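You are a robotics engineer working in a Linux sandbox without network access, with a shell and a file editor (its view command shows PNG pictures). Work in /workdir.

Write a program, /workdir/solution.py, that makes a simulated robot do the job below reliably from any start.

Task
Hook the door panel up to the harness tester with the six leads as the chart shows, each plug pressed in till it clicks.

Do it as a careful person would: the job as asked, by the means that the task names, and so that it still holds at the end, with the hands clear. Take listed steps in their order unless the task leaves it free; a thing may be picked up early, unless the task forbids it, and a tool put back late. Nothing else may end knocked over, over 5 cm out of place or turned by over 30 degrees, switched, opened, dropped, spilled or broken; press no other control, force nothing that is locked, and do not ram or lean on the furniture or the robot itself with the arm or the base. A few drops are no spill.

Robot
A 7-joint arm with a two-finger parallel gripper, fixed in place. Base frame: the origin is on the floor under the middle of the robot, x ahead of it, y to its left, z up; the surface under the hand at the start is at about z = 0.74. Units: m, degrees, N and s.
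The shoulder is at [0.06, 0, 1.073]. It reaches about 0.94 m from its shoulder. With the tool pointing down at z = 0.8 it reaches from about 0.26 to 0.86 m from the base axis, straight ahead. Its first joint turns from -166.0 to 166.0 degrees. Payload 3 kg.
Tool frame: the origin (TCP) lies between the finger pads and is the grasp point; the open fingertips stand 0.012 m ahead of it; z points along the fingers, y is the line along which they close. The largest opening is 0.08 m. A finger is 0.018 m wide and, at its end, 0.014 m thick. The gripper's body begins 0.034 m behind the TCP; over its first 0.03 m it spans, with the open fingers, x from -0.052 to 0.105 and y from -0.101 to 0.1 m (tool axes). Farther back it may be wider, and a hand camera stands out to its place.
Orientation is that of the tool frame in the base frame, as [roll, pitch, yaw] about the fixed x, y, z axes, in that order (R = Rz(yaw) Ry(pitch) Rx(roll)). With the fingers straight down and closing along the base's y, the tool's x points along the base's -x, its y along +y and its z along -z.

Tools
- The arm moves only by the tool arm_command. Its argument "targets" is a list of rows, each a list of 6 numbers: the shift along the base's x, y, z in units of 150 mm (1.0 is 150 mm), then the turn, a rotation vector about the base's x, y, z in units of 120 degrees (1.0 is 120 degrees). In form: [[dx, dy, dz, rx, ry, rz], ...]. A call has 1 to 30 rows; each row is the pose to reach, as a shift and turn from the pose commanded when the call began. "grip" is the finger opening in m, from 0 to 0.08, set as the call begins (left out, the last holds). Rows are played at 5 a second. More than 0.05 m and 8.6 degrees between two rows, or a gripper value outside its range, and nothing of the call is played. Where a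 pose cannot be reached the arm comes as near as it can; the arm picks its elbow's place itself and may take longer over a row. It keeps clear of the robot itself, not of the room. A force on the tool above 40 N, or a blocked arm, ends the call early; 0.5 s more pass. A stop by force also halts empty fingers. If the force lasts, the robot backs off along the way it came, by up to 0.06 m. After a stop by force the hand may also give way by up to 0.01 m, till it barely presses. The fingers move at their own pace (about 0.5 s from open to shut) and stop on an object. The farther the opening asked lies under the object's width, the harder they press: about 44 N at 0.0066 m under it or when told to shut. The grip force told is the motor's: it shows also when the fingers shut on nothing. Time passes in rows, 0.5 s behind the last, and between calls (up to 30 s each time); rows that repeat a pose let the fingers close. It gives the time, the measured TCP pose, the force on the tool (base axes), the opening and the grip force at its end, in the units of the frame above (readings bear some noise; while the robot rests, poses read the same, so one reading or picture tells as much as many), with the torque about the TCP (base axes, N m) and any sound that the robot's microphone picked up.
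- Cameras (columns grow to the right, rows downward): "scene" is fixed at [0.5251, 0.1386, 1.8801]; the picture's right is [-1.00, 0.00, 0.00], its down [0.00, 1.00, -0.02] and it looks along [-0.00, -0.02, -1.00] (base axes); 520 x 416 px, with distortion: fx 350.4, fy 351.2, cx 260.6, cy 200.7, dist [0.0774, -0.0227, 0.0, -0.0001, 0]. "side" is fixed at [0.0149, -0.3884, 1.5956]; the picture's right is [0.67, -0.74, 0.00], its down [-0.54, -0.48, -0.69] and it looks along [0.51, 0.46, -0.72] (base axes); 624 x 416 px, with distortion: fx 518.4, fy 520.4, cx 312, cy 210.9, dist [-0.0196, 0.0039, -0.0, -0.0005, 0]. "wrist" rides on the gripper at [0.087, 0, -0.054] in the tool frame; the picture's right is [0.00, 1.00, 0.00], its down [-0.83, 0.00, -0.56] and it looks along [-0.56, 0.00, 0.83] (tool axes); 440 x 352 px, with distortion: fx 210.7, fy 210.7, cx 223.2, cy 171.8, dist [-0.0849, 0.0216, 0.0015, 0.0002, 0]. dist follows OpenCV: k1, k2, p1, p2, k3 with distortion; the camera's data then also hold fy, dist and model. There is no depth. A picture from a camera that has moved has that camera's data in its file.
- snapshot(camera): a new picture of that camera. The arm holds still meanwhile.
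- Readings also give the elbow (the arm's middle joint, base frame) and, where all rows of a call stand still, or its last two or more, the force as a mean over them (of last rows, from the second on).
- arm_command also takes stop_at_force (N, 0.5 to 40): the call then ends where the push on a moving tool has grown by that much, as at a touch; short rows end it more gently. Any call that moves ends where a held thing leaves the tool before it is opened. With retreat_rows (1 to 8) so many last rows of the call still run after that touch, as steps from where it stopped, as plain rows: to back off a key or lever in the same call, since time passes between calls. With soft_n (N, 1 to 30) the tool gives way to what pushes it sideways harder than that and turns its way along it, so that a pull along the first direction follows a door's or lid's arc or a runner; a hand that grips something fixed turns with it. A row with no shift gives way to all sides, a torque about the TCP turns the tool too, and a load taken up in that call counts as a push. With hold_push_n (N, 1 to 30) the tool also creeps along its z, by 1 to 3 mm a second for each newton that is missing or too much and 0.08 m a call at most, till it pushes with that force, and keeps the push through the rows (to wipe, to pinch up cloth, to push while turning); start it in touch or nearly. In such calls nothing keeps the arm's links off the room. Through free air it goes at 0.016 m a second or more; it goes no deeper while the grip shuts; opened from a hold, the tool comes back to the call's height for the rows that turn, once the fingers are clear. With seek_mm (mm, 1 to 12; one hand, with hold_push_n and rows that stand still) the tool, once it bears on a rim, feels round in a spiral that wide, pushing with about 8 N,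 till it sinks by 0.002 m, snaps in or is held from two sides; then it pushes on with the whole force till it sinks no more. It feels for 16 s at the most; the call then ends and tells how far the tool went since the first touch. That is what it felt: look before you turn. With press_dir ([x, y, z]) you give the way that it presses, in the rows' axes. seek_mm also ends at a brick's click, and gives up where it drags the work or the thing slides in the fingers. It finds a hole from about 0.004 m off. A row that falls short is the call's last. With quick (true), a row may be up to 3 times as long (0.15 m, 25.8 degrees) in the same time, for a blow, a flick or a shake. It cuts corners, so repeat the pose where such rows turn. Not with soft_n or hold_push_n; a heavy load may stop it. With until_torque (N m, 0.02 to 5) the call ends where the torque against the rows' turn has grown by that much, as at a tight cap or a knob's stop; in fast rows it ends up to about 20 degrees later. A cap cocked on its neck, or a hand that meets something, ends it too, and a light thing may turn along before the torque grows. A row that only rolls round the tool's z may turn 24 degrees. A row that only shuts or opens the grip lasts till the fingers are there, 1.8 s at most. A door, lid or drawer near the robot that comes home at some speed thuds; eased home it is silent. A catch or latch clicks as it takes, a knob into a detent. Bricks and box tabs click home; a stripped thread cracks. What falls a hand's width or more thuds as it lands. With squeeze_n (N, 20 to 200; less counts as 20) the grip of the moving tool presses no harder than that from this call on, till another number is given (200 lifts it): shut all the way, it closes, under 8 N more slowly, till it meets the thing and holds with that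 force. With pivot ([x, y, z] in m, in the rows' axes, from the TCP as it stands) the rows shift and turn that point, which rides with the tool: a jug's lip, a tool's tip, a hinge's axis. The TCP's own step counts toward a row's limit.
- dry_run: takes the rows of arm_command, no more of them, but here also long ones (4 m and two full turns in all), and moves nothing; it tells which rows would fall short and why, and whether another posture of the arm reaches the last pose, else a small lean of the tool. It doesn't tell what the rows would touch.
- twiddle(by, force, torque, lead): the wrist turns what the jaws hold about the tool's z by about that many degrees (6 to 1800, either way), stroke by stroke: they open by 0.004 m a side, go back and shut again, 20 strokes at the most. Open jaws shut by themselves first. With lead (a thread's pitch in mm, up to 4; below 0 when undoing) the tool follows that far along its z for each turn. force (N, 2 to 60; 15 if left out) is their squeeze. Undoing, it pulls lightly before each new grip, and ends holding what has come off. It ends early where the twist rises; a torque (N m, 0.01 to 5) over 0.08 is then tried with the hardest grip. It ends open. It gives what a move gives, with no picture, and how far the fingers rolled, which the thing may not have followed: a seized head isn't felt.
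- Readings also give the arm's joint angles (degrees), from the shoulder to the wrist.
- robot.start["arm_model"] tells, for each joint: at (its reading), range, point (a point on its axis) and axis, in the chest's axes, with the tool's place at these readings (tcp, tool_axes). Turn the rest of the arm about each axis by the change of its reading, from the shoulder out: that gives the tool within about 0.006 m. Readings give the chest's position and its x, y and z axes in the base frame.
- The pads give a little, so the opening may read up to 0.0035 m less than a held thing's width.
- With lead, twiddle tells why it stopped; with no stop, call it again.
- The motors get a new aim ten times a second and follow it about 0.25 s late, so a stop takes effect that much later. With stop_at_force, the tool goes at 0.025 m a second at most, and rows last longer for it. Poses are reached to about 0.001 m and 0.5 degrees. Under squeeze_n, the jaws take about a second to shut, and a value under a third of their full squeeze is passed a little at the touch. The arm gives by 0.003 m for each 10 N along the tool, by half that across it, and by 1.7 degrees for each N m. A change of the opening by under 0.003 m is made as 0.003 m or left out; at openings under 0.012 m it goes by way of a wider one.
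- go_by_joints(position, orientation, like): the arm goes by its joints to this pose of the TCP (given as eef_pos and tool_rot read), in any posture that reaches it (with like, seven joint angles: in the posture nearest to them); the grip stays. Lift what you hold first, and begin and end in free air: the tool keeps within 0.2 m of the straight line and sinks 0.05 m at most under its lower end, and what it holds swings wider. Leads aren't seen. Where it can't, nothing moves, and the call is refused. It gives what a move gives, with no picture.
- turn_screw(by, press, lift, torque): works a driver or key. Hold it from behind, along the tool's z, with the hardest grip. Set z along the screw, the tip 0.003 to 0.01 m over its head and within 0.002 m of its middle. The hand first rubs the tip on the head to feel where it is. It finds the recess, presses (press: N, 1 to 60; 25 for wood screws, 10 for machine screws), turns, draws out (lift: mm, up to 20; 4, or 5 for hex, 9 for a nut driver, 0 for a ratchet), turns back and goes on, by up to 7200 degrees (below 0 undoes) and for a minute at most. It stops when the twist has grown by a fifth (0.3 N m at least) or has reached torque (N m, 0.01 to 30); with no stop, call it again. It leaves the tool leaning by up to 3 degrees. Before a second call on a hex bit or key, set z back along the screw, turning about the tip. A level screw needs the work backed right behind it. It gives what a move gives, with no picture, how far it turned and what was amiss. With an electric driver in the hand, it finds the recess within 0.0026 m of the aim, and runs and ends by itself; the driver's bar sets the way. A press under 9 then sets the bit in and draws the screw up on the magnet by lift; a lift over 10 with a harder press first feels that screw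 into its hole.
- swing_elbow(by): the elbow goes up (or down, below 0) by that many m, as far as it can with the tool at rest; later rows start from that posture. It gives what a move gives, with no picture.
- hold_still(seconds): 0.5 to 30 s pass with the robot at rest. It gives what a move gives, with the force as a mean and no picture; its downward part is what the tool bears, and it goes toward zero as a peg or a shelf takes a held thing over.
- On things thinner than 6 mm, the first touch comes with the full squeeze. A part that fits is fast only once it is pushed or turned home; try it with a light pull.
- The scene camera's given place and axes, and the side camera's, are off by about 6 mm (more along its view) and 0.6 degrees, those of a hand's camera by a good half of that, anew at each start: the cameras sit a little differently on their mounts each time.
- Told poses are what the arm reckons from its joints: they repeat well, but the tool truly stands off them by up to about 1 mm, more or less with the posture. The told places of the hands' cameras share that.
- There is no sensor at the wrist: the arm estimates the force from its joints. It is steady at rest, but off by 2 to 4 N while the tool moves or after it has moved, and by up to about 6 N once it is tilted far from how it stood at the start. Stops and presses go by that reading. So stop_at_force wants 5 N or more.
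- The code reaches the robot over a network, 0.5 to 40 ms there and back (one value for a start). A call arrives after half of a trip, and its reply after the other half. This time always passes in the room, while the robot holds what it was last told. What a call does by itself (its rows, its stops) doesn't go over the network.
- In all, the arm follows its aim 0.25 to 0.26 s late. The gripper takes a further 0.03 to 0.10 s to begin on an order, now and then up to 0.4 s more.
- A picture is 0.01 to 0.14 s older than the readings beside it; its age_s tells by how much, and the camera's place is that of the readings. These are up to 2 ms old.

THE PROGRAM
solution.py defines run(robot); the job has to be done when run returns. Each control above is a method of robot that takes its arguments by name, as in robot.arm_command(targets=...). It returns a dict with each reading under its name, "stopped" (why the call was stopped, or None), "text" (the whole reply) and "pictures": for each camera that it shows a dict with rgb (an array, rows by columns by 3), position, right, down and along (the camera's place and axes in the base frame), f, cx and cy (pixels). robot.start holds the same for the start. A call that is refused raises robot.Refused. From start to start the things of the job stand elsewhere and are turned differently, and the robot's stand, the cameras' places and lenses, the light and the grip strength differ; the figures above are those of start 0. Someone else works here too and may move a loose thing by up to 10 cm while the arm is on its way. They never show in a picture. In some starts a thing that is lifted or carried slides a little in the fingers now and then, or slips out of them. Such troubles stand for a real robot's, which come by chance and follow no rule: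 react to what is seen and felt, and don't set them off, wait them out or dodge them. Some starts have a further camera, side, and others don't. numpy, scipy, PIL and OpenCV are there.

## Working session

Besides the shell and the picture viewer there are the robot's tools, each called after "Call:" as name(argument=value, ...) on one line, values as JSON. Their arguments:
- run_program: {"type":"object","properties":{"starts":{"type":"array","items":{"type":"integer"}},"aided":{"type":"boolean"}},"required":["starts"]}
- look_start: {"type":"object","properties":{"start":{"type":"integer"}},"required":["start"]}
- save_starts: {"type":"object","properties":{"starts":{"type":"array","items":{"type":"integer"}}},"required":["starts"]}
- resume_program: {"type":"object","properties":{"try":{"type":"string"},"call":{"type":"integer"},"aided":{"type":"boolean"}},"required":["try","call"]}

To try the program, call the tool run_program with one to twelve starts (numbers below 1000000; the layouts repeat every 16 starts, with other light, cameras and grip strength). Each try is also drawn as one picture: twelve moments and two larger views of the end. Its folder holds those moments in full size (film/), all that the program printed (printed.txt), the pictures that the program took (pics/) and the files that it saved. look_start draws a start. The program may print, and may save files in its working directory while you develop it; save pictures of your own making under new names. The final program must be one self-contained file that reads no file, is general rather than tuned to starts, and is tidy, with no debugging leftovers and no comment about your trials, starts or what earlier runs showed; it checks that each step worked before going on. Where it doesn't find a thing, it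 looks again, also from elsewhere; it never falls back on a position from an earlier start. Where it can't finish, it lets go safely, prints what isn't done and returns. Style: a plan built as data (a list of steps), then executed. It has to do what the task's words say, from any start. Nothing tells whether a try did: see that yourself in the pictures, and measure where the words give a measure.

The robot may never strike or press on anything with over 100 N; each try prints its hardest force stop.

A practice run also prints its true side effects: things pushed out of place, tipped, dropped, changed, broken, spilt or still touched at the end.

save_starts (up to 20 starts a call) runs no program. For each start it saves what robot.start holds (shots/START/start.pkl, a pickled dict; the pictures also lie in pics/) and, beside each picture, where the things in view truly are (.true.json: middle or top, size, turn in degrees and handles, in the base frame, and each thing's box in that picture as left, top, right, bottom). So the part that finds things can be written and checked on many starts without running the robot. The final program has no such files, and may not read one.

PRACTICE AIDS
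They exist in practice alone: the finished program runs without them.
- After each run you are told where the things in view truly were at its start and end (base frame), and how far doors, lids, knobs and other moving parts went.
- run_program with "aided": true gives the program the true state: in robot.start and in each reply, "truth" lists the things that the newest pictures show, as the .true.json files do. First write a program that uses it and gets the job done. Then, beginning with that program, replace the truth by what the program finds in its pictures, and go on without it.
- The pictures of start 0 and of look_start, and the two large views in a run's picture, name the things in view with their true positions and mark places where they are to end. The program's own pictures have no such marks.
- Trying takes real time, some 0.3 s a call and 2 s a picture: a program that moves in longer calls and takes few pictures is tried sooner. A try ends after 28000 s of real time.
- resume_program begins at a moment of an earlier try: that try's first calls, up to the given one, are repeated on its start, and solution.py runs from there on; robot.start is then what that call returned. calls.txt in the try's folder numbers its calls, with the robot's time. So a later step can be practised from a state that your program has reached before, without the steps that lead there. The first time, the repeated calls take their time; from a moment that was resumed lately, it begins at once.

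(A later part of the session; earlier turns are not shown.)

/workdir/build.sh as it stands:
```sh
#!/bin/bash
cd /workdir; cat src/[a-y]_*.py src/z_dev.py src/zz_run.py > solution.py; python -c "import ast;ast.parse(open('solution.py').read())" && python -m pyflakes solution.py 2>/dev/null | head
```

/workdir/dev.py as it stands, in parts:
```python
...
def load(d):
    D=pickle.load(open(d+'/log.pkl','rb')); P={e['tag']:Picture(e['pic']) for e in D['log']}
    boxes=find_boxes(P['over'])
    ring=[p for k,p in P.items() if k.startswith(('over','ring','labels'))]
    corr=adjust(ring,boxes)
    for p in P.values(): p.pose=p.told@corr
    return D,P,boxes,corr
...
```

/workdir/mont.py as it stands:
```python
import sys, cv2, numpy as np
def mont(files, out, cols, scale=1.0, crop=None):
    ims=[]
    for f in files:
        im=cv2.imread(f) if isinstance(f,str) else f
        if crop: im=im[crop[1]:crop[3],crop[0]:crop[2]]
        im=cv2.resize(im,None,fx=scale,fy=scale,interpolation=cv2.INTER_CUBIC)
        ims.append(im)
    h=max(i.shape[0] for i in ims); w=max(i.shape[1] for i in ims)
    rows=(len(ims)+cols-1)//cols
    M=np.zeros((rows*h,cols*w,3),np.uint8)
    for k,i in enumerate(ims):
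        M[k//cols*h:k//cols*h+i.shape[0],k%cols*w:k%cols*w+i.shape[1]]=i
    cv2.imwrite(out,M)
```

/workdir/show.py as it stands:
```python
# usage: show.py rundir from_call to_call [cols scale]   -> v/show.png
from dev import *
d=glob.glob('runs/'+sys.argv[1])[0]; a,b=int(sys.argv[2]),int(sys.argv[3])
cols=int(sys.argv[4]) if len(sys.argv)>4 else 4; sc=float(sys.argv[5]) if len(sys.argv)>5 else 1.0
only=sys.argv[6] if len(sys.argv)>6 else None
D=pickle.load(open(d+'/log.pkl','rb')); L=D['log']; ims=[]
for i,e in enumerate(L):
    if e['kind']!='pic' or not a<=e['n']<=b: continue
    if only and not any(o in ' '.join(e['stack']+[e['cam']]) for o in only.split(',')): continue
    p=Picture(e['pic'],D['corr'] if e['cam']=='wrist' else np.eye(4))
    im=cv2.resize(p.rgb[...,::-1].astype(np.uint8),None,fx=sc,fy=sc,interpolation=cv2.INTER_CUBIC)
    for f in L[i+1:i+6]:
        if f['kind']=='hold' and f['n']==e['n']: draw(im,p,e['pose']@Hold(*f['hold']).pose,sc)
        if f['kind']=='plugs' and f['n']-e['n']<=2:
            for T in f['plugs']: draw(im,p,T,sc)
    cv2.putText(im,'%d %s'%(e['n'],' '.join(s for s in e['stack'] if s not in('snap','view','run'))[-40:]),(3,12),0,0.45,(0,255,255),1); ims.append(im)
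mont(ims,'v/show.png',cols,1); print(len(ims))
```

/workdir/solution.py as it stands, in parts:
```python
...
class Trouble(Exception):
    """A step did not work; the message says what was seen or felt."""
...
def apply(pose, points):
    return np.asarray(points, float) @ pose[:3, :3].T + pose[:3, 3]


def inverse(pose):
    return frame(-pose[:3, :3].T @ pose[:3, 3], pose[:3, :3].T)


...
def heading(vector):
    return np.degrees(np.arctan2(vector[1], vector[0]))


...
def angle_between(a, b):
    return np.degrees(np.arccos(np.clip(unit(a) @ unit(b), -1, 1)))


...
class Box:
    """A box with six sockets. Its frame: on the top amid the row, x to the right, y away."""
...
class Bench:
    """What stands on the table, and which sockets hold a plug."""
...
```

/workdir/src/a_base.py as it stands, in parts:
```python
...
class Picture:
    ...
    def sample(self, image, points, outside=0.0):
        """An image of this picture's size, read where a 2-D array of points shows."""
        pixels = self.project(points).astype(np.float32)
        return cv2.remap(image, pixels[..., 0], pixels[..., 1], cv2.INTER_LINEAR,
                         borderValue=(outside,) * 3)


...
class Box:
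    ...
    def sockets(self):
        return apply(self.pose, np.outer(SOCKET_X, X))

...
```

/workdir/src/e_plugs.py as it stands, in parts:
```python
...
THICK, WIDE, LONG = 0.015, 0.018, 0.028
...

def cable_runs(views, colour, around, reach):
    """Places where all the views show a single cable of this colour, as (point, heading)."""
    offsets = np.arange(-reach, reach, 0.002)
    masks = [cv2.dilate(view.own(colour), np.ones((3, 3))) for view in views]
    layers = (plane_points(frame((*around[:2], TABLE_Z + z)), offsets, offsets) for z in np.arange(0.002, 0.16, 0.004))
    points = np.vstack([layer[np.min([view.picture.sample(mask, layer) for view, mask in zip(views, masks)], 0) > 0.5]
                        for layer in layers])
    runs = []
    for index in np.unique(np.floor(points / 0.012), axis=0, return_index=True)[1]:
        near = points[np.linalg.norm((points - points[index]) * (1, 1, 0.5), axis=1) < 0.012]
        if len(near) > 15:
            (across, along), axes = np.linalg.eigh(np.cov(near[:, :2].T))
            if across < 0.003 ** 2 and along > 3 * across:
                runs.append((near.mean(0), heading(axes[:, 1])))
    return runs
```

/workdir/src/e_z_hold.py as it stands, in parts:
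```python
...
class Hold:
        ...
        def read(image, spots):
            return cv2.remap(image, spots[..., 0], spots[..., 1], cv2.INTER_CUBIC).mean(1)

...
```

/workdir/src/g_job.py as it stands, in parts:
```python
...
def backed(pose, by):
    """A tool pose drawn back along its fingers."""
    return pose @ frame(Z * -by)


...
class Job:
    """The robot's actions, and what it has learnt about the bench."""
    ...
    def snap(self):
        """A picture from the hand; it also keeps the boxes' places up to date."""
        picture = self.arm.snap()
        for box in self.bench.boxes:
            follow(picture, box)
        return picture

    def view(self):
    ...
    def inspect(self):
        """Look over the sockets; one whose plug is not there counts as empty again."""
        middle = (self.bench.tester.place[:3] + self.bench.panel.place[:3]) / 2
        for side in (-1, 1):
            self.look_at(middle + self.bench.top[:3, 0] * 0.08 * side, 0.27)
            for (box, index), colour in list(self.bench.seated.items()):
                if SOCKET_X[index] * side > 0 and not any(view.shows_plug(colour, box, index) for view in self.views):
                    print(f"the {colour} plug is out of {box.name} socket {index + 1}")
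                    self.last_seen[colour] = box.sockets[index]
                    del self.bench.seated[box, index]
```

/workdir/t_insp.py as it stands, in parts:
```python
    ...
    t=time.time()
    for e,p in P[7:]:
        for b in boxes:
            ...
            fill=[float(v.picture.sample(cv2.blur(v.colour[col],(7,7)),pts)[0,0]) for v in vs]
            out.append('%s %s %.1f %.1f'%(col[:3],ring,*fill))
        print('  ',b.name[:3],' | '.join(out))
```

```bash
cd /workdir && python - <<'EOF'
s=open('t_insp.py').read()
s=s.replace("for e,p in P[7:]:","for e,p in (P[7:] if d.endswith('t0') else []):")
s=s.replace("out.append('%s %s %.1f %.1f'%(col[:3],ring,*fill))","""dk=[float(v.picture.sample(cv2.blur(v.dark,(3,3)),b.sockets[i][None,None])[0,0]) for v in vs]
            out.append('%s %s f%.1f d%.1f,%.1f'%(col[:3],ring,max(fill),*dk))""")
open('t_insp.py','w').write(s)
EOF
python t_insp.py 015
```

```text
the panel has been shifted by 0.047 m
    360 panel [0.0272 0.0379 0.     2.    ]
the panel has been shifted by 0.004 m
    391 panel [-0.004   0.0003  0.      1.    ]
runs/015_start0 107 follow time 5.7
   tes yel -- f1.0 d0.0,0.0 | red RR f0.0 d0.8,0.8 | whi -- f0.8 d0.0,0.0 | blu -- f1.0 d0.0,0.0 | gre -- f1.0 d0.0,0.0 | ora -- f1.0 d0.0,0.0
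   pan red RR f0.0 d0.7,0.6 | blu -- f1.0 d0.0,0.0 | yel -- f1.0 d0.0,0.0 | ora R- f1.0 d0.0,0.0 | whi -- f0.7 d0.0,0.0 | gre -- f1.0 d0.0,0.0
runs/015_start1 123 follow time 0.0
   tes yel -- f1.0 d0.0,0.0 | red -- f1.0 d0.0,0.0 | whi -- f0.6 d0.0,0.0 | blu -- f1.0 d0.0,0.0 | gre -- f1.0 d0.0,0.0 | ora -- f1.0 d0.0,0.0
   pan red -- f1.0 d0.0,0.0 | blu -- f0.9 d0.0,0.0 | yel -- f1.0 d0.0,0.0 | ora R- f1.0 d0.0,0.0 | whi -- f0.7 d0.0,0.0 | gre -- f1.0 d0.0,0.0
runs/015_start10 178 follow time 0.0
   tes yel -- f1.0 d0.0,0.0 | red -- f1.0 d0.0,0.0 | whi RR f0.6 d1.0,0.8 | blu RR f0.0 d1.0,0.9 | gre RR f0.0 d0.9,0.9 | ora -- f1.0 d0.0,0.0
   pan red -R f1.0 d0.0,0.0 | blu RR f0.0 d0.2,0.0 | yel -- f1.0 d0.0,0.0 | ora R- f1.0 d0.0,0.0 | whi RR f0.3 d1.0,1.0 | gre RR f0.0 d1.0,1.0
runs/015_start12 204 follow time 0.0
   tes yel -- f1.0 d0.0,0.0 | red -- f1.0 d0.0,0.0 | whi RR f0.6 d1.0,1.0 | blu -- f1.0 d0.0,0.0 | gre -- f1.0 d0.0,0.0 | ora -- f1.0 d0.0,0.0
   pan red -R f1.0 d0.0,0.0 | blu -- f0.8 d0.0,0.0 | yel -- f1.0 d0.0,0.0 | ora R- f1.0 d0.0,0.0 | whi -- f0.5 d0.0,0.0 | gre -- f1.0 d0.0,0.3
runs/015_start7 124 follow time 0.0
   tes yel -- f1.0 d0.0,0.0 | red R- f0.0 d1.0,1.0 | whi -- f0.9 d0.0,0.0 | blu -- f1.0 d0.0,0.0 | gre -- f1.0 d0.0,0.0 | ora -- f1.0 d0.0,0.0
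   pan red R- f1.0 d0.3,0.0 | blu -- f0.8 d0.0,0.0 | yel -- f1.0 d0.0,0.1 | ora R- f0.9 d0.0,0.0 | whi -- f0.5 d0.0,0.0 | gre -R f1.0 d0.0,0.2
runs/015_start9 171 follow time 0.0
   tes yel RR f0.0 d1.0,1.0 | red RR f0.0 d1.0,1.0 | whi -- f0.3 d0.0,0.0 | blu -- f1.0 d0.0,0.0 | gre -- f1.0 d0.0,0.0 | ora -- f1.0 d0.0,0.0
   pan red R- f1.0 d0.1,0.0 | blu R- f0.9 d0.0,0.0 | yel -- f1.0 d0.0,0.0 | ora R- f0.9 d0.0,0.0 | whi -- f0.4 d0.0,0.0 | gre -R f1.0 d0.0,0.5
```

```bash
cd /workdir && python - <<'EOF'
p='/workdir/src/g_job.py'; s=open(p).read()
s=s.replace("and not any(view.shows_plug(colour, box, index) for view in self.views):","and is_empty(self.views, colour, box.sockets[index]):")
open(p,'w').write(s)
p='/workdir/src/e_plugs.py'; s=open(p).read()
s=s.replace('''def cable_runs(''','''def is_empty(views, colour, socket):
    """Whether all views show a socket's hole, or none shows the plug's colour above it."""
    def read(view, mask, size, point):
        return view.picture.sample(cv2.blur(mask, (size, size)), point[None, None]).item()

    hole = min(read(view, view.dark, 3, socket) for view in views)
    plug = max(read(view, view.colour[colour], 7, socket + Z * LONG / 2) for view in views)
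    return hole > 0.45 or (plug < 0.15 and colour != "white")


def cable_runs(''')
open(p,'w').write(s)
EOF
cat > src/z_dev.py <<'EOF'


# ======== dev tail ========
import pickle, time, traceback
LOG = []
class Spy:
    def __init__(s, robot): s._r = robot; s.start = robot.start; s.n = 0; s.truth = None; s.job = None; s.clock = 0; s.Refused = robot.Refused
    def __getattr__(s, name):
        f = getattr(s._r, name)
        def call(**kw):
            r = f(**kw); s.n += 1; s.clock = r.get('clock', s.clock)
            if r.get('truth'): s.truth = r['truth']
            stack = [x.name for x in traceback.extract_stack()[:-1] if x.name not in ('call', 'wrapped', 'go', 'play', 'move', 'snap', 'view', 'run', '_run', 'execute', '<module>', '_run_code', '_run_module_as_main', 'plug_in')][-3:]
            if name in ('arm_command', 'swing_elbow', 'go_by_joints'):
                F = np.linalg.norm(r['contact_force'])
                LOG.append(dict(kind='move', n=s.n, name=name, kw={k: v for k, v in kw.items() if k != 'targets'}, rows=len(kw.get('targets', [])), stack=stack, r={k: v for k, v in r.items() if k not in ('pictures', 'truth', 'text')}))
                if r['stopped'] or r.get('heard') or F > 9 or name == 'go_by_joints':
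                    note('   call', s.n, '/'.join(stack), 'F', np.round(r['contact_force']).astype(int).tolist(), (r['stopped'] or '')[:70], r.get('heard', ''), np.round(np.array(r.get('the tool went since the first touch', [])) * 1000, 1).tolist())
            if name == 'snapshot':
                a = s.job.arm
                p = dict(r['pictures'][kw['camera']]); p['rgb'] = np.asarray(p['rgb'], np.uint8)
                LOG.append(dict(kind='pic', n=s.n, cam=kw['camera'], pic=p, truth=r.get('truth'), pose=a.pose, opening=a.state['opening'], stack=stack))
            return r
        return call
def note(*a):
    with open('notes.txt', 'a') as f: f.write(' '.join(str(x) for x in a) + '\n')
def print(*a): note('!!', *a)
def wrap_method(name, after, before=None):
    f = getattr(Job, name)
    def wrapped(self, *a, **k):
        if before: before(self, *a, **k)
        try: r = f(self, *a, **k)
        except (Trouble, self.robot.Refused): raise
        except Exception as e:
            note('!!!! BUG', traceback.format_exc()[-900:]); raise Trouble('bug')
        if after: after(self, r, *a, **k)
        return r
    setattr(Job, name, wrapped)
def true_hold(job, colour):
    for t in job.robot.truth or []:
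        if t['name'] == colour + ' plug':
            c = apply(inverse(job.arm.pose), t['centre'])
            if np.linalg.norm(c) < 0.035: return c, t.get('tilt')
_fit_hold = fit_hold
FITS = []
def fit_hold(*a):
    r = _fit_hold(*a); FITS.append((r[0], r[1], a[4])); return r
def after_measure(job, pic, *a, **k):
    h = job.hold; c = apply(h.pose, Z * 0.005); ax = job.arm.pose[:3, :3] @ h.pose[:3, 2]; m, f, g = FITS[-1]
    LOG.append(dict(kind='hold', n=job.robot.n, hold=(h.middle, h.angle, h.wide), guess=(g.middle, g.angle, g.wide), colour=job.lead))
    t = true_hold(job, job.lead)
    note('  hold@%d' % job.robot.n, '%s %.0f w%d' % (np.round(f.middle * 1000, 1).tolist(), f.angle, f.wide), 'guess %s %.0f' % (np.round(g.middle[[0, 2]] * 1000).tolist(), g.angle), 'match %.2f' % m, 'used' if h is f else 'KEPT',
         '| err %s tilt %.0f true %s' % (np.round((c - t[0]) * 1000, 1).tolist(), angle_between(ax, -Z), t[1]) if t else '')
wrap_method('measure', after_measure)
def after_grasp(job, r, plugs, *a, **k):
    LOG.append(dict(kind='plugs', n=job.robot.n, plugs=plugs, chosen=r and r[3], pose=r and r[0]))
    if r is None: return note('  no grasp', [np.round((inverse(job.bench.top) @ p)[:3, 3], 3).tolist() for p in plugs])
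    pose, hold, opening, plug = r; P = inverse(job.bench.top) @ plug
    c = apply(plug, Z * 0.005); err = [c - t['centre'] for t in job.robot.truth or [] if t['name'].endswith('plug') and np.linalg.norm(c - t['centre']) < 0.02]
    note('  grasp@%d' % job.robot.n, 'plug', np.round(P[:3, 3], 3).tolist(), 'r %.2f' % np.linalg.norm(plug[:2, 3]), 'head %.0f pitch %.0f xup %.2f' % (heading(P[:3, 2]), 90 - angle_between(plug[:3, 2], Z), abs(plug[2, 0])), '| ang %d w%d' % (hold.angle, hold.wide), 'lean %.0f open %.0f' % (angle_between(pose[:3, 2], -Z), opening * 1000), 'of', len(plugs), 'err', np.round(np.array(err[:1]) * 1000, 1).tolist())
wrap_method('best_grasp', after_grasp)
def dump_state(job, tag):
    b = job.bench
    LOG.append(dict(kind='state', n=job.robot.n, tag=tag, seated={(k[0].name, k[1]): v for k, v in b.seated.items()}, last_seen=dict(job.last_seen), litter={k: np.float16(v) for k, v in b.litter.items()}, places=[x.place.copy() for x in b.boxes]))
def before_plug(job, colour, box, index):
    dump_state(job, (colour, box.name, index))
    note('==', colour, box.name, index + 1, 'call', job.robot.n, 't %.0f' % job.robot.clock, 'q', np.round(job.arm.state['joint angles']).astype(int).tolist())
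wrap_method('plug_in', None, before_plug)
wrap_method('recover', None)
wrap_method('inspect', None)
wrap_method('put_down', lambda job, r: note('  put down at', np.round(apply(inverse(job.bench.top), job.last_seen[job.lead])[:2], 2).tolist(), 'call', job.robot.n))
wrap_method('pinch', lambda job, r, *a: note('  pinched', np.round(job.hold.middle, 3).tolist(), 'opening', job.arm.opening, 'call', job.robot.n))
BENCH0 = []
wrap_method('survey', lambda job, r: BENCH0.extend([job.bench.tester.place.copy(), job.bench.panel.place.copy(), job.bench.chart]))
wrap_method('scan_table', lambda job, r: note({k: np.round(apply(inverse(job.bench.top), v)[:2], 2).tolist() for k, v in job.last_seen.items()}))
def finish(job):
    b = job.bench
    pickle.dump(dict(log=LOG, corr=job.arm.correction, balance=job.balance, wiring=job.wiring, bench=BENCH0, faces=b and [x.face for x in b.boxes]), open('log.pkl', 'wb'))
def restore(job, rundir, call):
    D = pickle.load(open('/workdir/runs/%s/log.pkl' % rundir, 'rb'))
    job.arm.correction, job.balance, job.wiring = D['corr'], D['balance'], D['wiring']
    BENCH0.extend(D['bench'])
    b = job.bench = Bench(Box('tester', *D['bench'][0]), Box('panel', *D['bench'][1]), D['bench'][2])
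    e = [e for e in D['log'] if e['kind'] == 'state' and e['n'] <= call][-1]
    for box, face, place in zip(b.boxes, D['faces'], e['places']): box.face, box.place = face, place
    b.seated = {(getattr(b, k[0]), k[1]): v for k, v in e['seated'].items()}
    job.last_seen = dict(e['last_seen']); b.litter = {k: np.float32(v) for k, v in e['litter'].items()}
    job.robot.n = call
_run, _init = run, Job.__init__
def init(self, robot): _init(self, robot); robot.job = self
Job.__init__ = init
def dev_run(robot, body):
    spy = Spy(robot); t0 = time.process_time()
    try: body(spy)
    except Exception: note('!!!!', traceback.format_exc()[-1200:])
    job = spy.job
    try:
        for cam in robot.start['pictures']: job.arm.snap(cam)
    finally:
        note('END seated', len(job.bench.seated) if job.bench else 0, 't %.0f' % spy.clock, 'cpu %.0f' % (time.process_time() - t0))
        finish(job)
EOF
cat > src/zz_run.py <<'EOF'
def run(robot): dev_run(robot, _run)
EOF
./build.sh; python -c "
import solution"
```

```text
(no output)
```

Call:
run_program(starts=[10,12], aided=true)

```text
start 10: the program ran to its end; ended at 831 s after 450 calls; force stops 0; side effects: none; picture: runs/016_start10/film.png
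truly, at the start (base frame, m): red lead middle [0.503, 0.445, 0.743]; red plug middle [0.527, 0.335, 0.747], turned -123.0 degrees; red plug middle [0.564, 0.351, 0.747], turned -28.0 degrees; green lead middle [0.632, 0.469, 0.744]; green plug middle [0.613, 0.349, 0.747], turned 99.0 degrees; green plug middle [0.656, 0.37, 0.748], turned -99.0 degrees; white lead middle [0.688, 0.402, 0.743]; white plug middle [0.687, 0.291, 0.747], turned -89.0 degrees; white plug middle [0.728, 0.296, 0.747], turned -87.0 degrees; yellow lead middle [0.502, -0.318, 0.744]; yellow plug middle [0.464, -0.211, 0.747], turned 64.0 degrees; yellow plug middle [0.504, -0.208, 0.747], turned -75.0 degrees; orange lead middle [0.541, -0.339, 0.744]; orange plug middle [0.556, -0.227, 0.747], turned 119.0 degrees; orange plug middle [0.594, -0.24, 0.747], turned 166.0 degrees; blue lead middle [0.828, -0.219, 0.743]
truly, at the end (base frame, m): red lead middle [0.6, 0.184, 0.837]; red plug middle [0.668, 0.13, 0.809], turned 179.0 degrees; red plug middle [0.572, 0.173, 0.783], turned -5.0 degrees; green lead middle [0.64, -0.042, 0.825]; green plug middle [0.547, -0.105, 0.783], turned 175.0 degrees; green plug middle [0.668, -0.038, 0.809], turned 180.0 degrees; white lead middle [0.613, 0.046, 0.811]; white plug middle [0.552, -0.05, 0.783], turned 177.0 degrees; white plug middle [0.668, 0.074, 0.809], turned -178.0 degrees; yellow lead middle [0.651, 0.092, 0.84]; yellow plug middle [0.668, 0.185, 0.809], turned 0.0 degrees; yellow plug middle [0.562, 0.062, 0.783], turned -5.0 degrees; orange lead middle [0.611, -0.011, 0.812]; orange plug middle [0.557, 0.006, 0.783], turned 175.0 degrees; orange plug middle [0.667, -0.094, 0.809], turned 0.0 degrees; blue lead middle [0.636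, 0.109, 0.836]

start 12: the program ran to its end; ended at 704 s after 360 calls; force stops 0; side effects: none; picture: runs/016_start12/film.png
truly, at the start (base frame, m): red lead middle [0.674, -0.088, 0.743]; red plug middle [0.61, -0.179, 0.747], turned -171.0 degrees; red plug middle [0.646, -0.196, 0.747], turned -76.0 degrees; green lead middle [0.749, -0.172, 0.743]; green plug middle [0.661, -0.242, 0.747], turned 155.0 degrees; green plug middle [0.691, -0.268, 0.747], turned -90.0 degrees; white lead middle [0.869, -0.273, 0.743]; white plug middle [0.802, -0.363, 0.747], turned 170.0 degrees; white plug middle [0.838, -0.381, 0.747], turned -75.0 degrees; yellow lead middle [0.192, -0.614, 0.743]; yellow plug middle [0.199, -0.502, 0.747], turned -83.0 degrees; yellow plug middle [0.237, -0.512, 0.747], turned -141.0 degrees; orange lead middle [0.252, -0.723, 0.743]; orange plug middle [0.298, -0.621, 0.747], turned -105.0 degrees; orange plug middle [0.331, -0.644, 0.747], turned -163.0 degrees; blue lead middle [0.318, -0.75, 0.743]
truly, at the end (base frame, m): red lead middle [0.527, -0.346, 0.823]; red plug middle [0.564, -0.31, 0.783], turned -46.0 degrees; red plug middle [0.567, -0.416, 0.809], turned -45.0 degrees; green lead middle [0.401, -0.568, 0.825]; green plug middle [0.359, -0.5, 0.783], turned 133.0 degrees; green plug middle [0.447, -0.532, 0.809], turned 133.0 degrees; white lead middle [0.48, -0.419, 0.809]; white plug middle [0.4, -0.462, 0.783], turned 135.0 degrees; white plug middle [0.527, -0.455, 0.809], turned 134.0 degrees; yellow lead middle [0.526, -0.415, 0.84]; yellow plug middle [0.482, -0.386, 0.783], turned 133.0 degrees; yellow plug middle [0.607, -0.377, 0.809], turned -46.0 degrees; orange lead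 middle [0.464, -0.492, 0.857]; orange plug middle [0.406, -0.571, 0.809], turned -46.0 degrees; orange plug middle [0.44, -0.424, 0.783], turned 133.0 degrees; blue lead middle [0.544, -0.436, 0.827]
```

```bash
cd /workdir; grep -v "snap \[" runs/016_start10/notes.txt | cut -c1-190; grep -h '!!\|END' runs/016_start12/notes.txt | cut -c1-200
```

```text
{'yellow': [0.25, -0.08], 'blue': [0.14, 0.27], 'orange': [0.27, 0.03], 'red': [-0.31, -0.03], 'white': [-0.27, 0.14], 'green': [-0.33, 0.06]}
== white panel 5 call 23 t 43 q [52, 46, -25, 59, 19, 94, 3]
  grasp@27 plug [-0.268, 0.116, 0.007] r 0.75 head 13 pitch 0 xup 1.00 | ang 60 w1 lean 30 open 27 of 2 err [[0.8, 0.5, 0.5]]
  hold@34 [0.8, -0.5, 12.3] 56 w1 guess [1.0, 12.0] 60 match 0.36 KEPT | err [-1.5, 0.5, 0.5] tilt 90 true 90
  hold@39 [-6.8, -0.6, 14.7] 17 w1 guess [-6.0, 17.0] 12 match 0.32 used | err [0.0, -0.5, -0.1] tilt 17 true 17
  hold@45 [-3.8, -1.1, 11.8] 13 w1 guess [-7.0, 15.0] 17 match 0.30 used | err [3.5, -1.1, -2.5] tilt 3 true 1
== white tester 3 call 50 t 98 q [21, -15, -29, 150, -13, 27, 9]
  grasp@55 plug [0.337, 0.064, 0.007] r 0.68 head -3 pitch 0 xup 1.00 | ang 60 w1 lean 30 open 27 of 1 err [[0.2, 0.8, 0.5]]
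  hold@62 [-0.4, -0.4, 12.0] 56 w1 guess [1.0, 12.0] 60 match 0.35 KEPT | err [0.8, 0.2, 0.1] tilt 90 true 89
  hold@68 [-7.8, 0.4, 13.8] 18 w1 guess [-6.0, 17.0] 12 match 0.34 used | err [-0.1, 0.0, -0.5] tilt 18 true 19
  hold@71 [-6.5, -1.4, 13.0] 19 w1 guess [-8.0, 14.0] 18 match 0.29 used | err [1.6, -0.8, -0.6] tilt 0 true 1
== blue panel 2 call 76 t 149 q [42, 5, -35, 132, 0, 23, 7]
   call 78 dev_run/park/untwist F [-1, 4, 2]   []
  grasp@82 plug [0.136, 0.256, 0.009] r 0.82 head -179 pitch 0 xup 0.00 | ang 50 w0 lean 40 open 30 of 2 err []
!! blue lead into panel socket 2: the arm fell short
== blue panel 2 call 85 t 164 q [-14, 62, -1, 28, 7, 100, 16]
  no grasp [[0.135, 0.296, 0.009], [0.136, 0.256, 0.009]]
!! blue lead into panel socket 2: there is no place to look from
== blue panel 2 call 91 t 173 q [-2, 45, -2, 61, 2, 73, 4]
!! blue lead into panel socket 2: there is no place to look from
== blue panel 2 call 97 t 181 q [-11, 45, -3, 61, 2, 73, -7]
  grasp@101 plug [0.136, 0.256, 0.009] r 0.82 head -179 pitch 0 xup 0.00 | ang 50 w0 lean 40 open 30 of 2 err []
!! blue lead into panel socket 2: the arm fell short
== blue panel 2 call 104 t 190 q [-10, 63, 0, 28, 10, 101, 27]
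  no grasp [[0.136, 0.256, 0.009], [0.135, 0.294, 0.009]]
!! blue lead into panel socket 2: there is no place to look from
== blue panel 2 call 110 t 200 q [-9, 46, -8, 61, 6, 74, -8]
!! blue lead into panel socket 2: there is no place to look from
== blue panel 2 call 116 t 206 q [0, 46, -6, 61, 4, 74, 2]
  grasp@120 plug [0.136, 0.257, 0.007] r 0.82 head -179 pitch 0 xup 1.00 | ang 50 w1 lean 40 open 33 of 2 err []
!! blue lead into panel socket 2: the arm fell short
== blue panel 2 call 123 t 215 q [-13, 64, -7, 27, 13, 101, 15]
  no grasp [[0.135, 0.296, 0.009], [0.136, 0.256, 0.009]]
!! blue lead into panel socket 2: there is no place to look from
== blue tester 4 call 129 t 224 q [1, 46, -7, 60, 5, 74, 2]
  grasp@133 plug [0.135, 0.297, 0.007] r 0.86 head -177 pitch 0 xup 1.00 | ang 60 w1 lean 32 open 35 of 2 err []
!! blue lead into tester socket 4: the fingers closed to 0.0000 m, which is no plug
== blue tester 4 call 140 t 240 q [-17, 48, 0, 60, 33, 73, 46]
  no grasp [[0.136, 0.256, 0.009], [0.133, 0.321, 0.009]]
!! blue lead into tester socket 4: there is no place to look from
== blue tester 4 call 146 t 250 q [-11, 46, 13, 61, -9, 74, 8]
!! blue lead into tester socket 4: there is no place to look from
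== blue tester 4 call 152 t 257 q [-26, 31, 14, 91, -8, 44, -2]
  grasp@156 plug [0.134, 0.317, 0.011] r 0.88 head 175 pitch 5 xup 0.84 | ang -80 w1 lean 18 open 31 of 2 err []
!! blue lead into tester socket 4: the plug is no longer where it lay
== blue tester 4 call 160 t 272 q [-36, 53, 39, 61, -16, 64, -89]
   call 162 dev_run/park/untwist F [-1, 1, 1]   []
  no grasp [[0.136, 0.256, 0.007], [0.134, 0.319, 0.011]]
!! blue lead into tester socket 4: there is no place to look from
== blue tester 4 call 168 t 288 q [-12, 30, -2, 92, 3, 43, -8]
!! blue lead into tester socket 4: there is no place to look from
== blue tester 4 call 174 t 295 q [0, 30, -3, 91, 0, 44, 5]
  grasp@178 plug [0.136, 0.254, 0.011] r 0.82 head -179 pitch -4 xup 0.88 | ang 70 w1 lean 18 open 34 of 2 err []
  hold@185 [-0.9, 0.6, 17.2] 69 w1 guess [3.0, 10.0] 70 match 0.37 used 
  hold@190 [-13.8, 0.6, 20.9] 19 w1 guess [-8.0, 23.0] 12 match 0.40 used 
  hold@194 [-13.4, 0.5, 21.0] 19 w1 guess [-14.0, 21.0] 19 match 0.36 used 
   call 197 dev_run/press_home F [1, 0, 5] stopped in row 5: it sank and bears again, or is held from two sides;   [-2.9, 1.5, -6.9]
   call 198 dev_run/press_home/rock F [-6, 0, 28]   []
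== red panel 1 call 201 t 357 q [20, 3, -18, 135, -3, 21, 8]
  grasp@205 plug [-0.322, -0.012, 0.007] r 0.67 head 26 pitch 0 xup 1.00 | ang 60 w1 lean 30 open 27 of 2 err [[-0.2, 0.2, 0.5]]
  hold@212 [1.1, -0.6, 12.3] 55 w1 guess [1.0, 12.0] 60 match 0.33 KEPT | err [-0.9, -0.2, 0.1] tilt 90 true 90
  hold@217 [-7.6, -0.6, 14.5] 15 w1 guess [-6.0, 17.0] 12 match 0.33 used | err [-0.1, -0.6, -0.0] tilt 15 true 15
  hold@221 [-6.8, -0.4, 14.1] 15 w1 guess [-8.0, 14.0] 15 match 0.36 used | err [0.3, -0.3, -0.7] tilt 0 true 0
== red tester 2 call 226 t 406 q [1, 16, 16, 106, 2, 75, -159]
  grasp@230 plug [-0.376, -0.053, 0.007] r 0.67 head 177 pitch 0 xup 1.00 | ang 60 w1 lean 30 open 27 of 1 err [[-0.8, -1.0, 0.5]]
  hold@237 [1.0, 0.5, 12.7] 57 w1 guess [1.0, 12.0] 60 match 0.33 KEPT | err [-0.8, 0.0, -0.2] tilt 90 true 91
  hold@243 [-7.4, -0.6, 15.0] 15 w1 guess [-6.0, 17.0] 12 match 0.31 used | err [0.8, -0.4, 0.2] tilt 15 true 15
  hold@246 [-6.8, -0.3, 14.6] 15 w1 guess [-7.0, 15.0] 15 match 0.37 used | err [0.9, -0.2, 0.0] tilt 1 true 1
== green panel 6 call 251 t 456 q [-8, 34, 25, 81, -9, 85, -163]
  grasp@255 plug [-0.324, 0.039, 0.007] r 0.71 head 5 pitch 0 xup 1.00 | ang 70 w1 lean 20 open 27 of 2 err [[0.5, 1.4, 0.5]]
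  hold@262 [2.2, -0.5, 13.7] 65 w1 guess [3.0, 11.0] 70 match 0.35 KEPT | err [-1.5, -0.2, -0.5] tilt 90 true 91
  hold@267 [-6.9, -0.4, 17.2] 20 w1 guess [-5.0, 18.0] 12 match 0.33 used | err [-0.6, -0.3, 0.2] tilt 20 true 18
  hold@273 [-6.5, -0.1, 17.1] 19 w1 guess [-7.0, 17.0] 20 match 0.29 used | err [-0.5, -0.4, -0.0] tilt 1 true 1
== green tester 5 call 278 t 512 q [-23, -14, 12, 153, 15, 21, -20]
  grasp@282 plug [0.396, 0.046, 0.007] r 0.69 head -3 pitch 0 xup 1.00 | ang 60 w1 lean 30 open 27 of 1 err [[-0.6, 1.0, 0.5]]
  hold@289 [-1.1, -0.5, 12.8] 55 w1 guess [1.0, 12.0] 60 match 0.32 KEPT | err [0.2, -0.3, 0.3] tilt 90 true 90
  hold@295 [-9.3, 0.4, 14.6] 18 w1 guess [-6.0, 17.0] 12 match 0.34 used | err [-1.1, 0.6, 0.9] tilt 17 true 17
  hold@298 [-10.0, 0.0, 14.6] 18 w1 guess [-9.0, 15.0] 18 match 0.31 used | err [-1.5, -0.1, 1.3] tilt 0 true 1
== yellow tester 1 call 303 t 559 q [-25, 4, 22, 132, 0, 25, -4]
  grasp@307 plug [0.254, -0.083, 0.007] r 0.51 head -165 pitch 0 xup 1.00 | ang 60 w1 lean 30 open 27 of 2 err [[0.6, -0.5, 0.5]]
  hold@314 [0.3, 0.3, 12.6] 57 w1 guess [1.0, 12.0] 60 match 0.33 KEPT | err [-0.0, -0.5, -0.2] tilt 90 true 90
  hold@319 [-7.8, 0.4, 14.2] 18 w1 guess [-6.0, 17.0] 12 match 0.35 used | err [0.6, -0.0, -0.2] tilt 18 true 19
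  hold@325 [-9.5, 0.2, 16.1] 22 w1 guess [-8.0, 14.0] 18 match 0.35 used | err [-0.6, -0.2, 0.8] tilt 4 true 1
== yellow panel 3 call 330 t 610 q [-21, 9, 39, 128, -33, 24, 44]
   call 332 dev_run/park/untwist F [0, 2, 2]   []
  grasp@336 plug [-0.374, 0.051, 0.009] r 0.75 head -150 pitch 0 xup 0.00 | ang 60 w0 lean 32 open 26 of 1 err [[-0.3, -1.3, 0.0]]
  hold@343 [-0.4, 0.3, 16.1] 56 w0 guess [-1.0, 16.0] 60 match 0.33 KEPT | err [-1.2, -0.5, -0.2] tilt 90 true 90
  hold@348 [-8.7, -0.3, 17.4] 17 w0 guess [-8.0, 20.0] 12 match 0.35 used | err [0.3, -0.2, 0.1] tilt 16 true 16
  hold@351 [-8.4, -0.5, 17.8] 17 w0 guess [-9.0, 17.0] 17 match 0.39 used | err [0.2, -1.1, 0.2] tilt 0 true 0
== orange tester 6 call 356 t 667 q [-24, -4, 23, 136, 27, 48, -104]
  grasp@360 plug [0.273, 0.02, 0.011] r 0.62 head 120 pitch -1 xup 0.98 | ang 60 w1 lean 30 open 27 of 2 err [[0.2, 0.1, 3.7]]
  hold@367 [1.6, 0.2, 15.2] 58 w1 guess [0.0, 13.0] 60 match 0.33 KEPT | err [-1.2, 0.4, -2.0] tilt 88 true 90
  hold@372 [-7.2, 0.3, 16.3] 16 w1 guess [-7.0, 18.0] 12 match 0.35 used | err [0.6, 0.2, -1.2] tilt 16 true 17
  hold@376 [-8.0, 0.2, 17.2] 17 w1 guess [-7.0, 16.0] 16 match 0.37 used | err [-0.0, -0.2, 0.2] tilt 0 true 1
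== orange panel 4 call 381 t 718 q [-19, 5, 10, 130, 5, 26, -13]
  grasp@385 plug [0.345, 0.105, 0.009] r 0.72 head -20 pitch 0 xup 0.00 | ang 60 w0 lean 30 open 24 of 1 err [[-0.0, 0.7, 0.0]]
  hold@392 [2.1, -0.5, 10.9] 57 w0 guess [1.0, 11.0] 60 match 0.33 KEPT | err [-1.0, -0.3, -0.0] tilt 90 true 90
  hold@397 [-5.1, 0.4, 12.5] 16 w0 guess [-5.0, 16.0] 12 match 0.34 used | err [1.0, 0.8, -1.1] tilt 16 true 16
  hold@401 [-5.5, -0.7, 13.2] 16 w0 guess [-5.0, 13.0] 16 match 0.34 used | err [0.1, -1.0, -0.4] tilt 1 true 0
== blue panel 2 call 414 t 774 q [-8, 21, -3, 102, -1, 72, -8]
  grasp@418 plug [0.232, 0.077, 0.012] r 0.66 head -36 pitch -24 xup 0.91 | ang 60 w1 lean 6 open 27 of 1 err []
  hold@425 [3.7, -0.0, 6.4] 53 w1 guess [5.0, 6.0] 60 match 0.37 KEPT 
  hold@430 [-5.7, 0.3, 9.7] 21 w1 guess [-2.0, 10.0] 12 match 0.36 used 
  hold@433 [-4.6, 0.3, 9.4] 20 w1 guess [-6.0, 10.0] 21 match 0.31 used 
!! All twelve plugs have clicked home.
END seated 12 t 831 cpu 53
!! blue lead into tester socket 4: the fingers stand at 0.0215 m: the plug is askew or has slipped out
!! All twelve plugs have clicked home.
END seated 12 t 704 cpu 34
```

```bash
cd /workdir && python show.py 016_start10 80 180 4 0.8 ; python - <<'EOF'
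from dev import *
D=pickle.load(open('runs/016_start10/log.pkl','rb'))
for e in D['log']:
    if e['kind']=='move' and (82<=e['n']<=85 or 133<=e['n']<=139): print(e['n'],e['stack'],e['rows'],e['r']['eef_pos'],e['r']['tool_rot'],np.round(e['r']['joint angles']))
    if e['kind']=='plugs' and e['n'] in(82,133): print(e['pose'], backed(e['pose'],0.05))
st=pickle.load(open(glob.glob('shots/*/start.pkl')[0],'rb')); print(st['arm_model']['range'])
EOF
```

```text
33
[[-0.2185  0.9756  0.0202  0.8096]
 [ 0.7505  0.1548  0.6425 -0.1209]
 [ 0.6237  0.1555 -0.766   0.7623]
 [ 0.      0.      0.      1.    ]] [[-0.2185  0.9756  0.0202  0.8086]
 [ 0.7505  0.1548  0.6425 -0.153 ]
 [ 0.6237  0.1555 -0.766   0.8006]
 [ 0.      0.      0.      1.    ]]
83 ['dev_run', 'pick', 'travel'] 21 [0.7934, -0.1673, 0.9992] [177.0, -12.0, 150.2] [-14.  66.  -3.  22.   9. 103.  16.]
84 ['dev_run', 'recover', 'let_go'] 1 [0.7932, -0.1672, 0.9996] [177.0, -12.0, 150.2] [-14.  66.  -3.  22.   9. 103.  16.]
85 ['dev_run', 'recover', 'let_go'] 6 [0.7925, -0.168, 1.0093] [176.9, -11.8, 150.2] [-14.  62.  -1.  28.   7. 100.  16.]
[[-0.3399  0.9233  0.1786  0.8496]
 [ 0.8393  0.2122  0.5005 -0.1213]
 [ 0.4242  0.3201 -0.8471  0.7671]
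 [ 0.      0.      0.      1.    ]] [[-0.3399  0.9233  0.1786  0.8407]
 [ 0.8393  0.2122  0.5005 -0.1464]
 [ 0.4242  0.3201 -0.8471  0.8094]
 [ 0.      0.      0.      1.    ]]
134 ['dev_run', 'pick', 'travel'] 15 [0.8427, -0.1462, 0.8093] [159.1, -25.4, 112.1] [-18.  70.   1.  49.  35.  64.  39.]
136 ['dev_run', 'pick', 'come_round'] 1 [0.8461, -0.1329, 0.7907] [159.4, -24.9, 110.5] [-16.  71.   1.  50.  36.  61.  40.]
137 ['pick', 'come_round', 'touch'] 1 [0.8513, -0.1199, 0.7664] [159.5, -24.9, 111.0] [-15.  75.   2.  45.  35.  62.  41.]
138 ['dev_run', 'pick'] 1 [0.8509, -0.1204, 0.7663] [159.4, -25.1, 111.0] [-15.  76.   2.  44.  35.  62.  41.]
139 ['dev_run', 'recover', 'let_go'] 1 [0.8509, -0.1203, 0.7662] [159.4, -25.1, 111.0] [-15.  76.   2.  44.  35.  62.  41.]
[[-164.0, 164.0], [-99.0, 99.0], [-164.0, 164.0], [6.0, 174.0], [-164.0, 164.0], [-33.0, 179.0], [-209.0, 119.0]]
```

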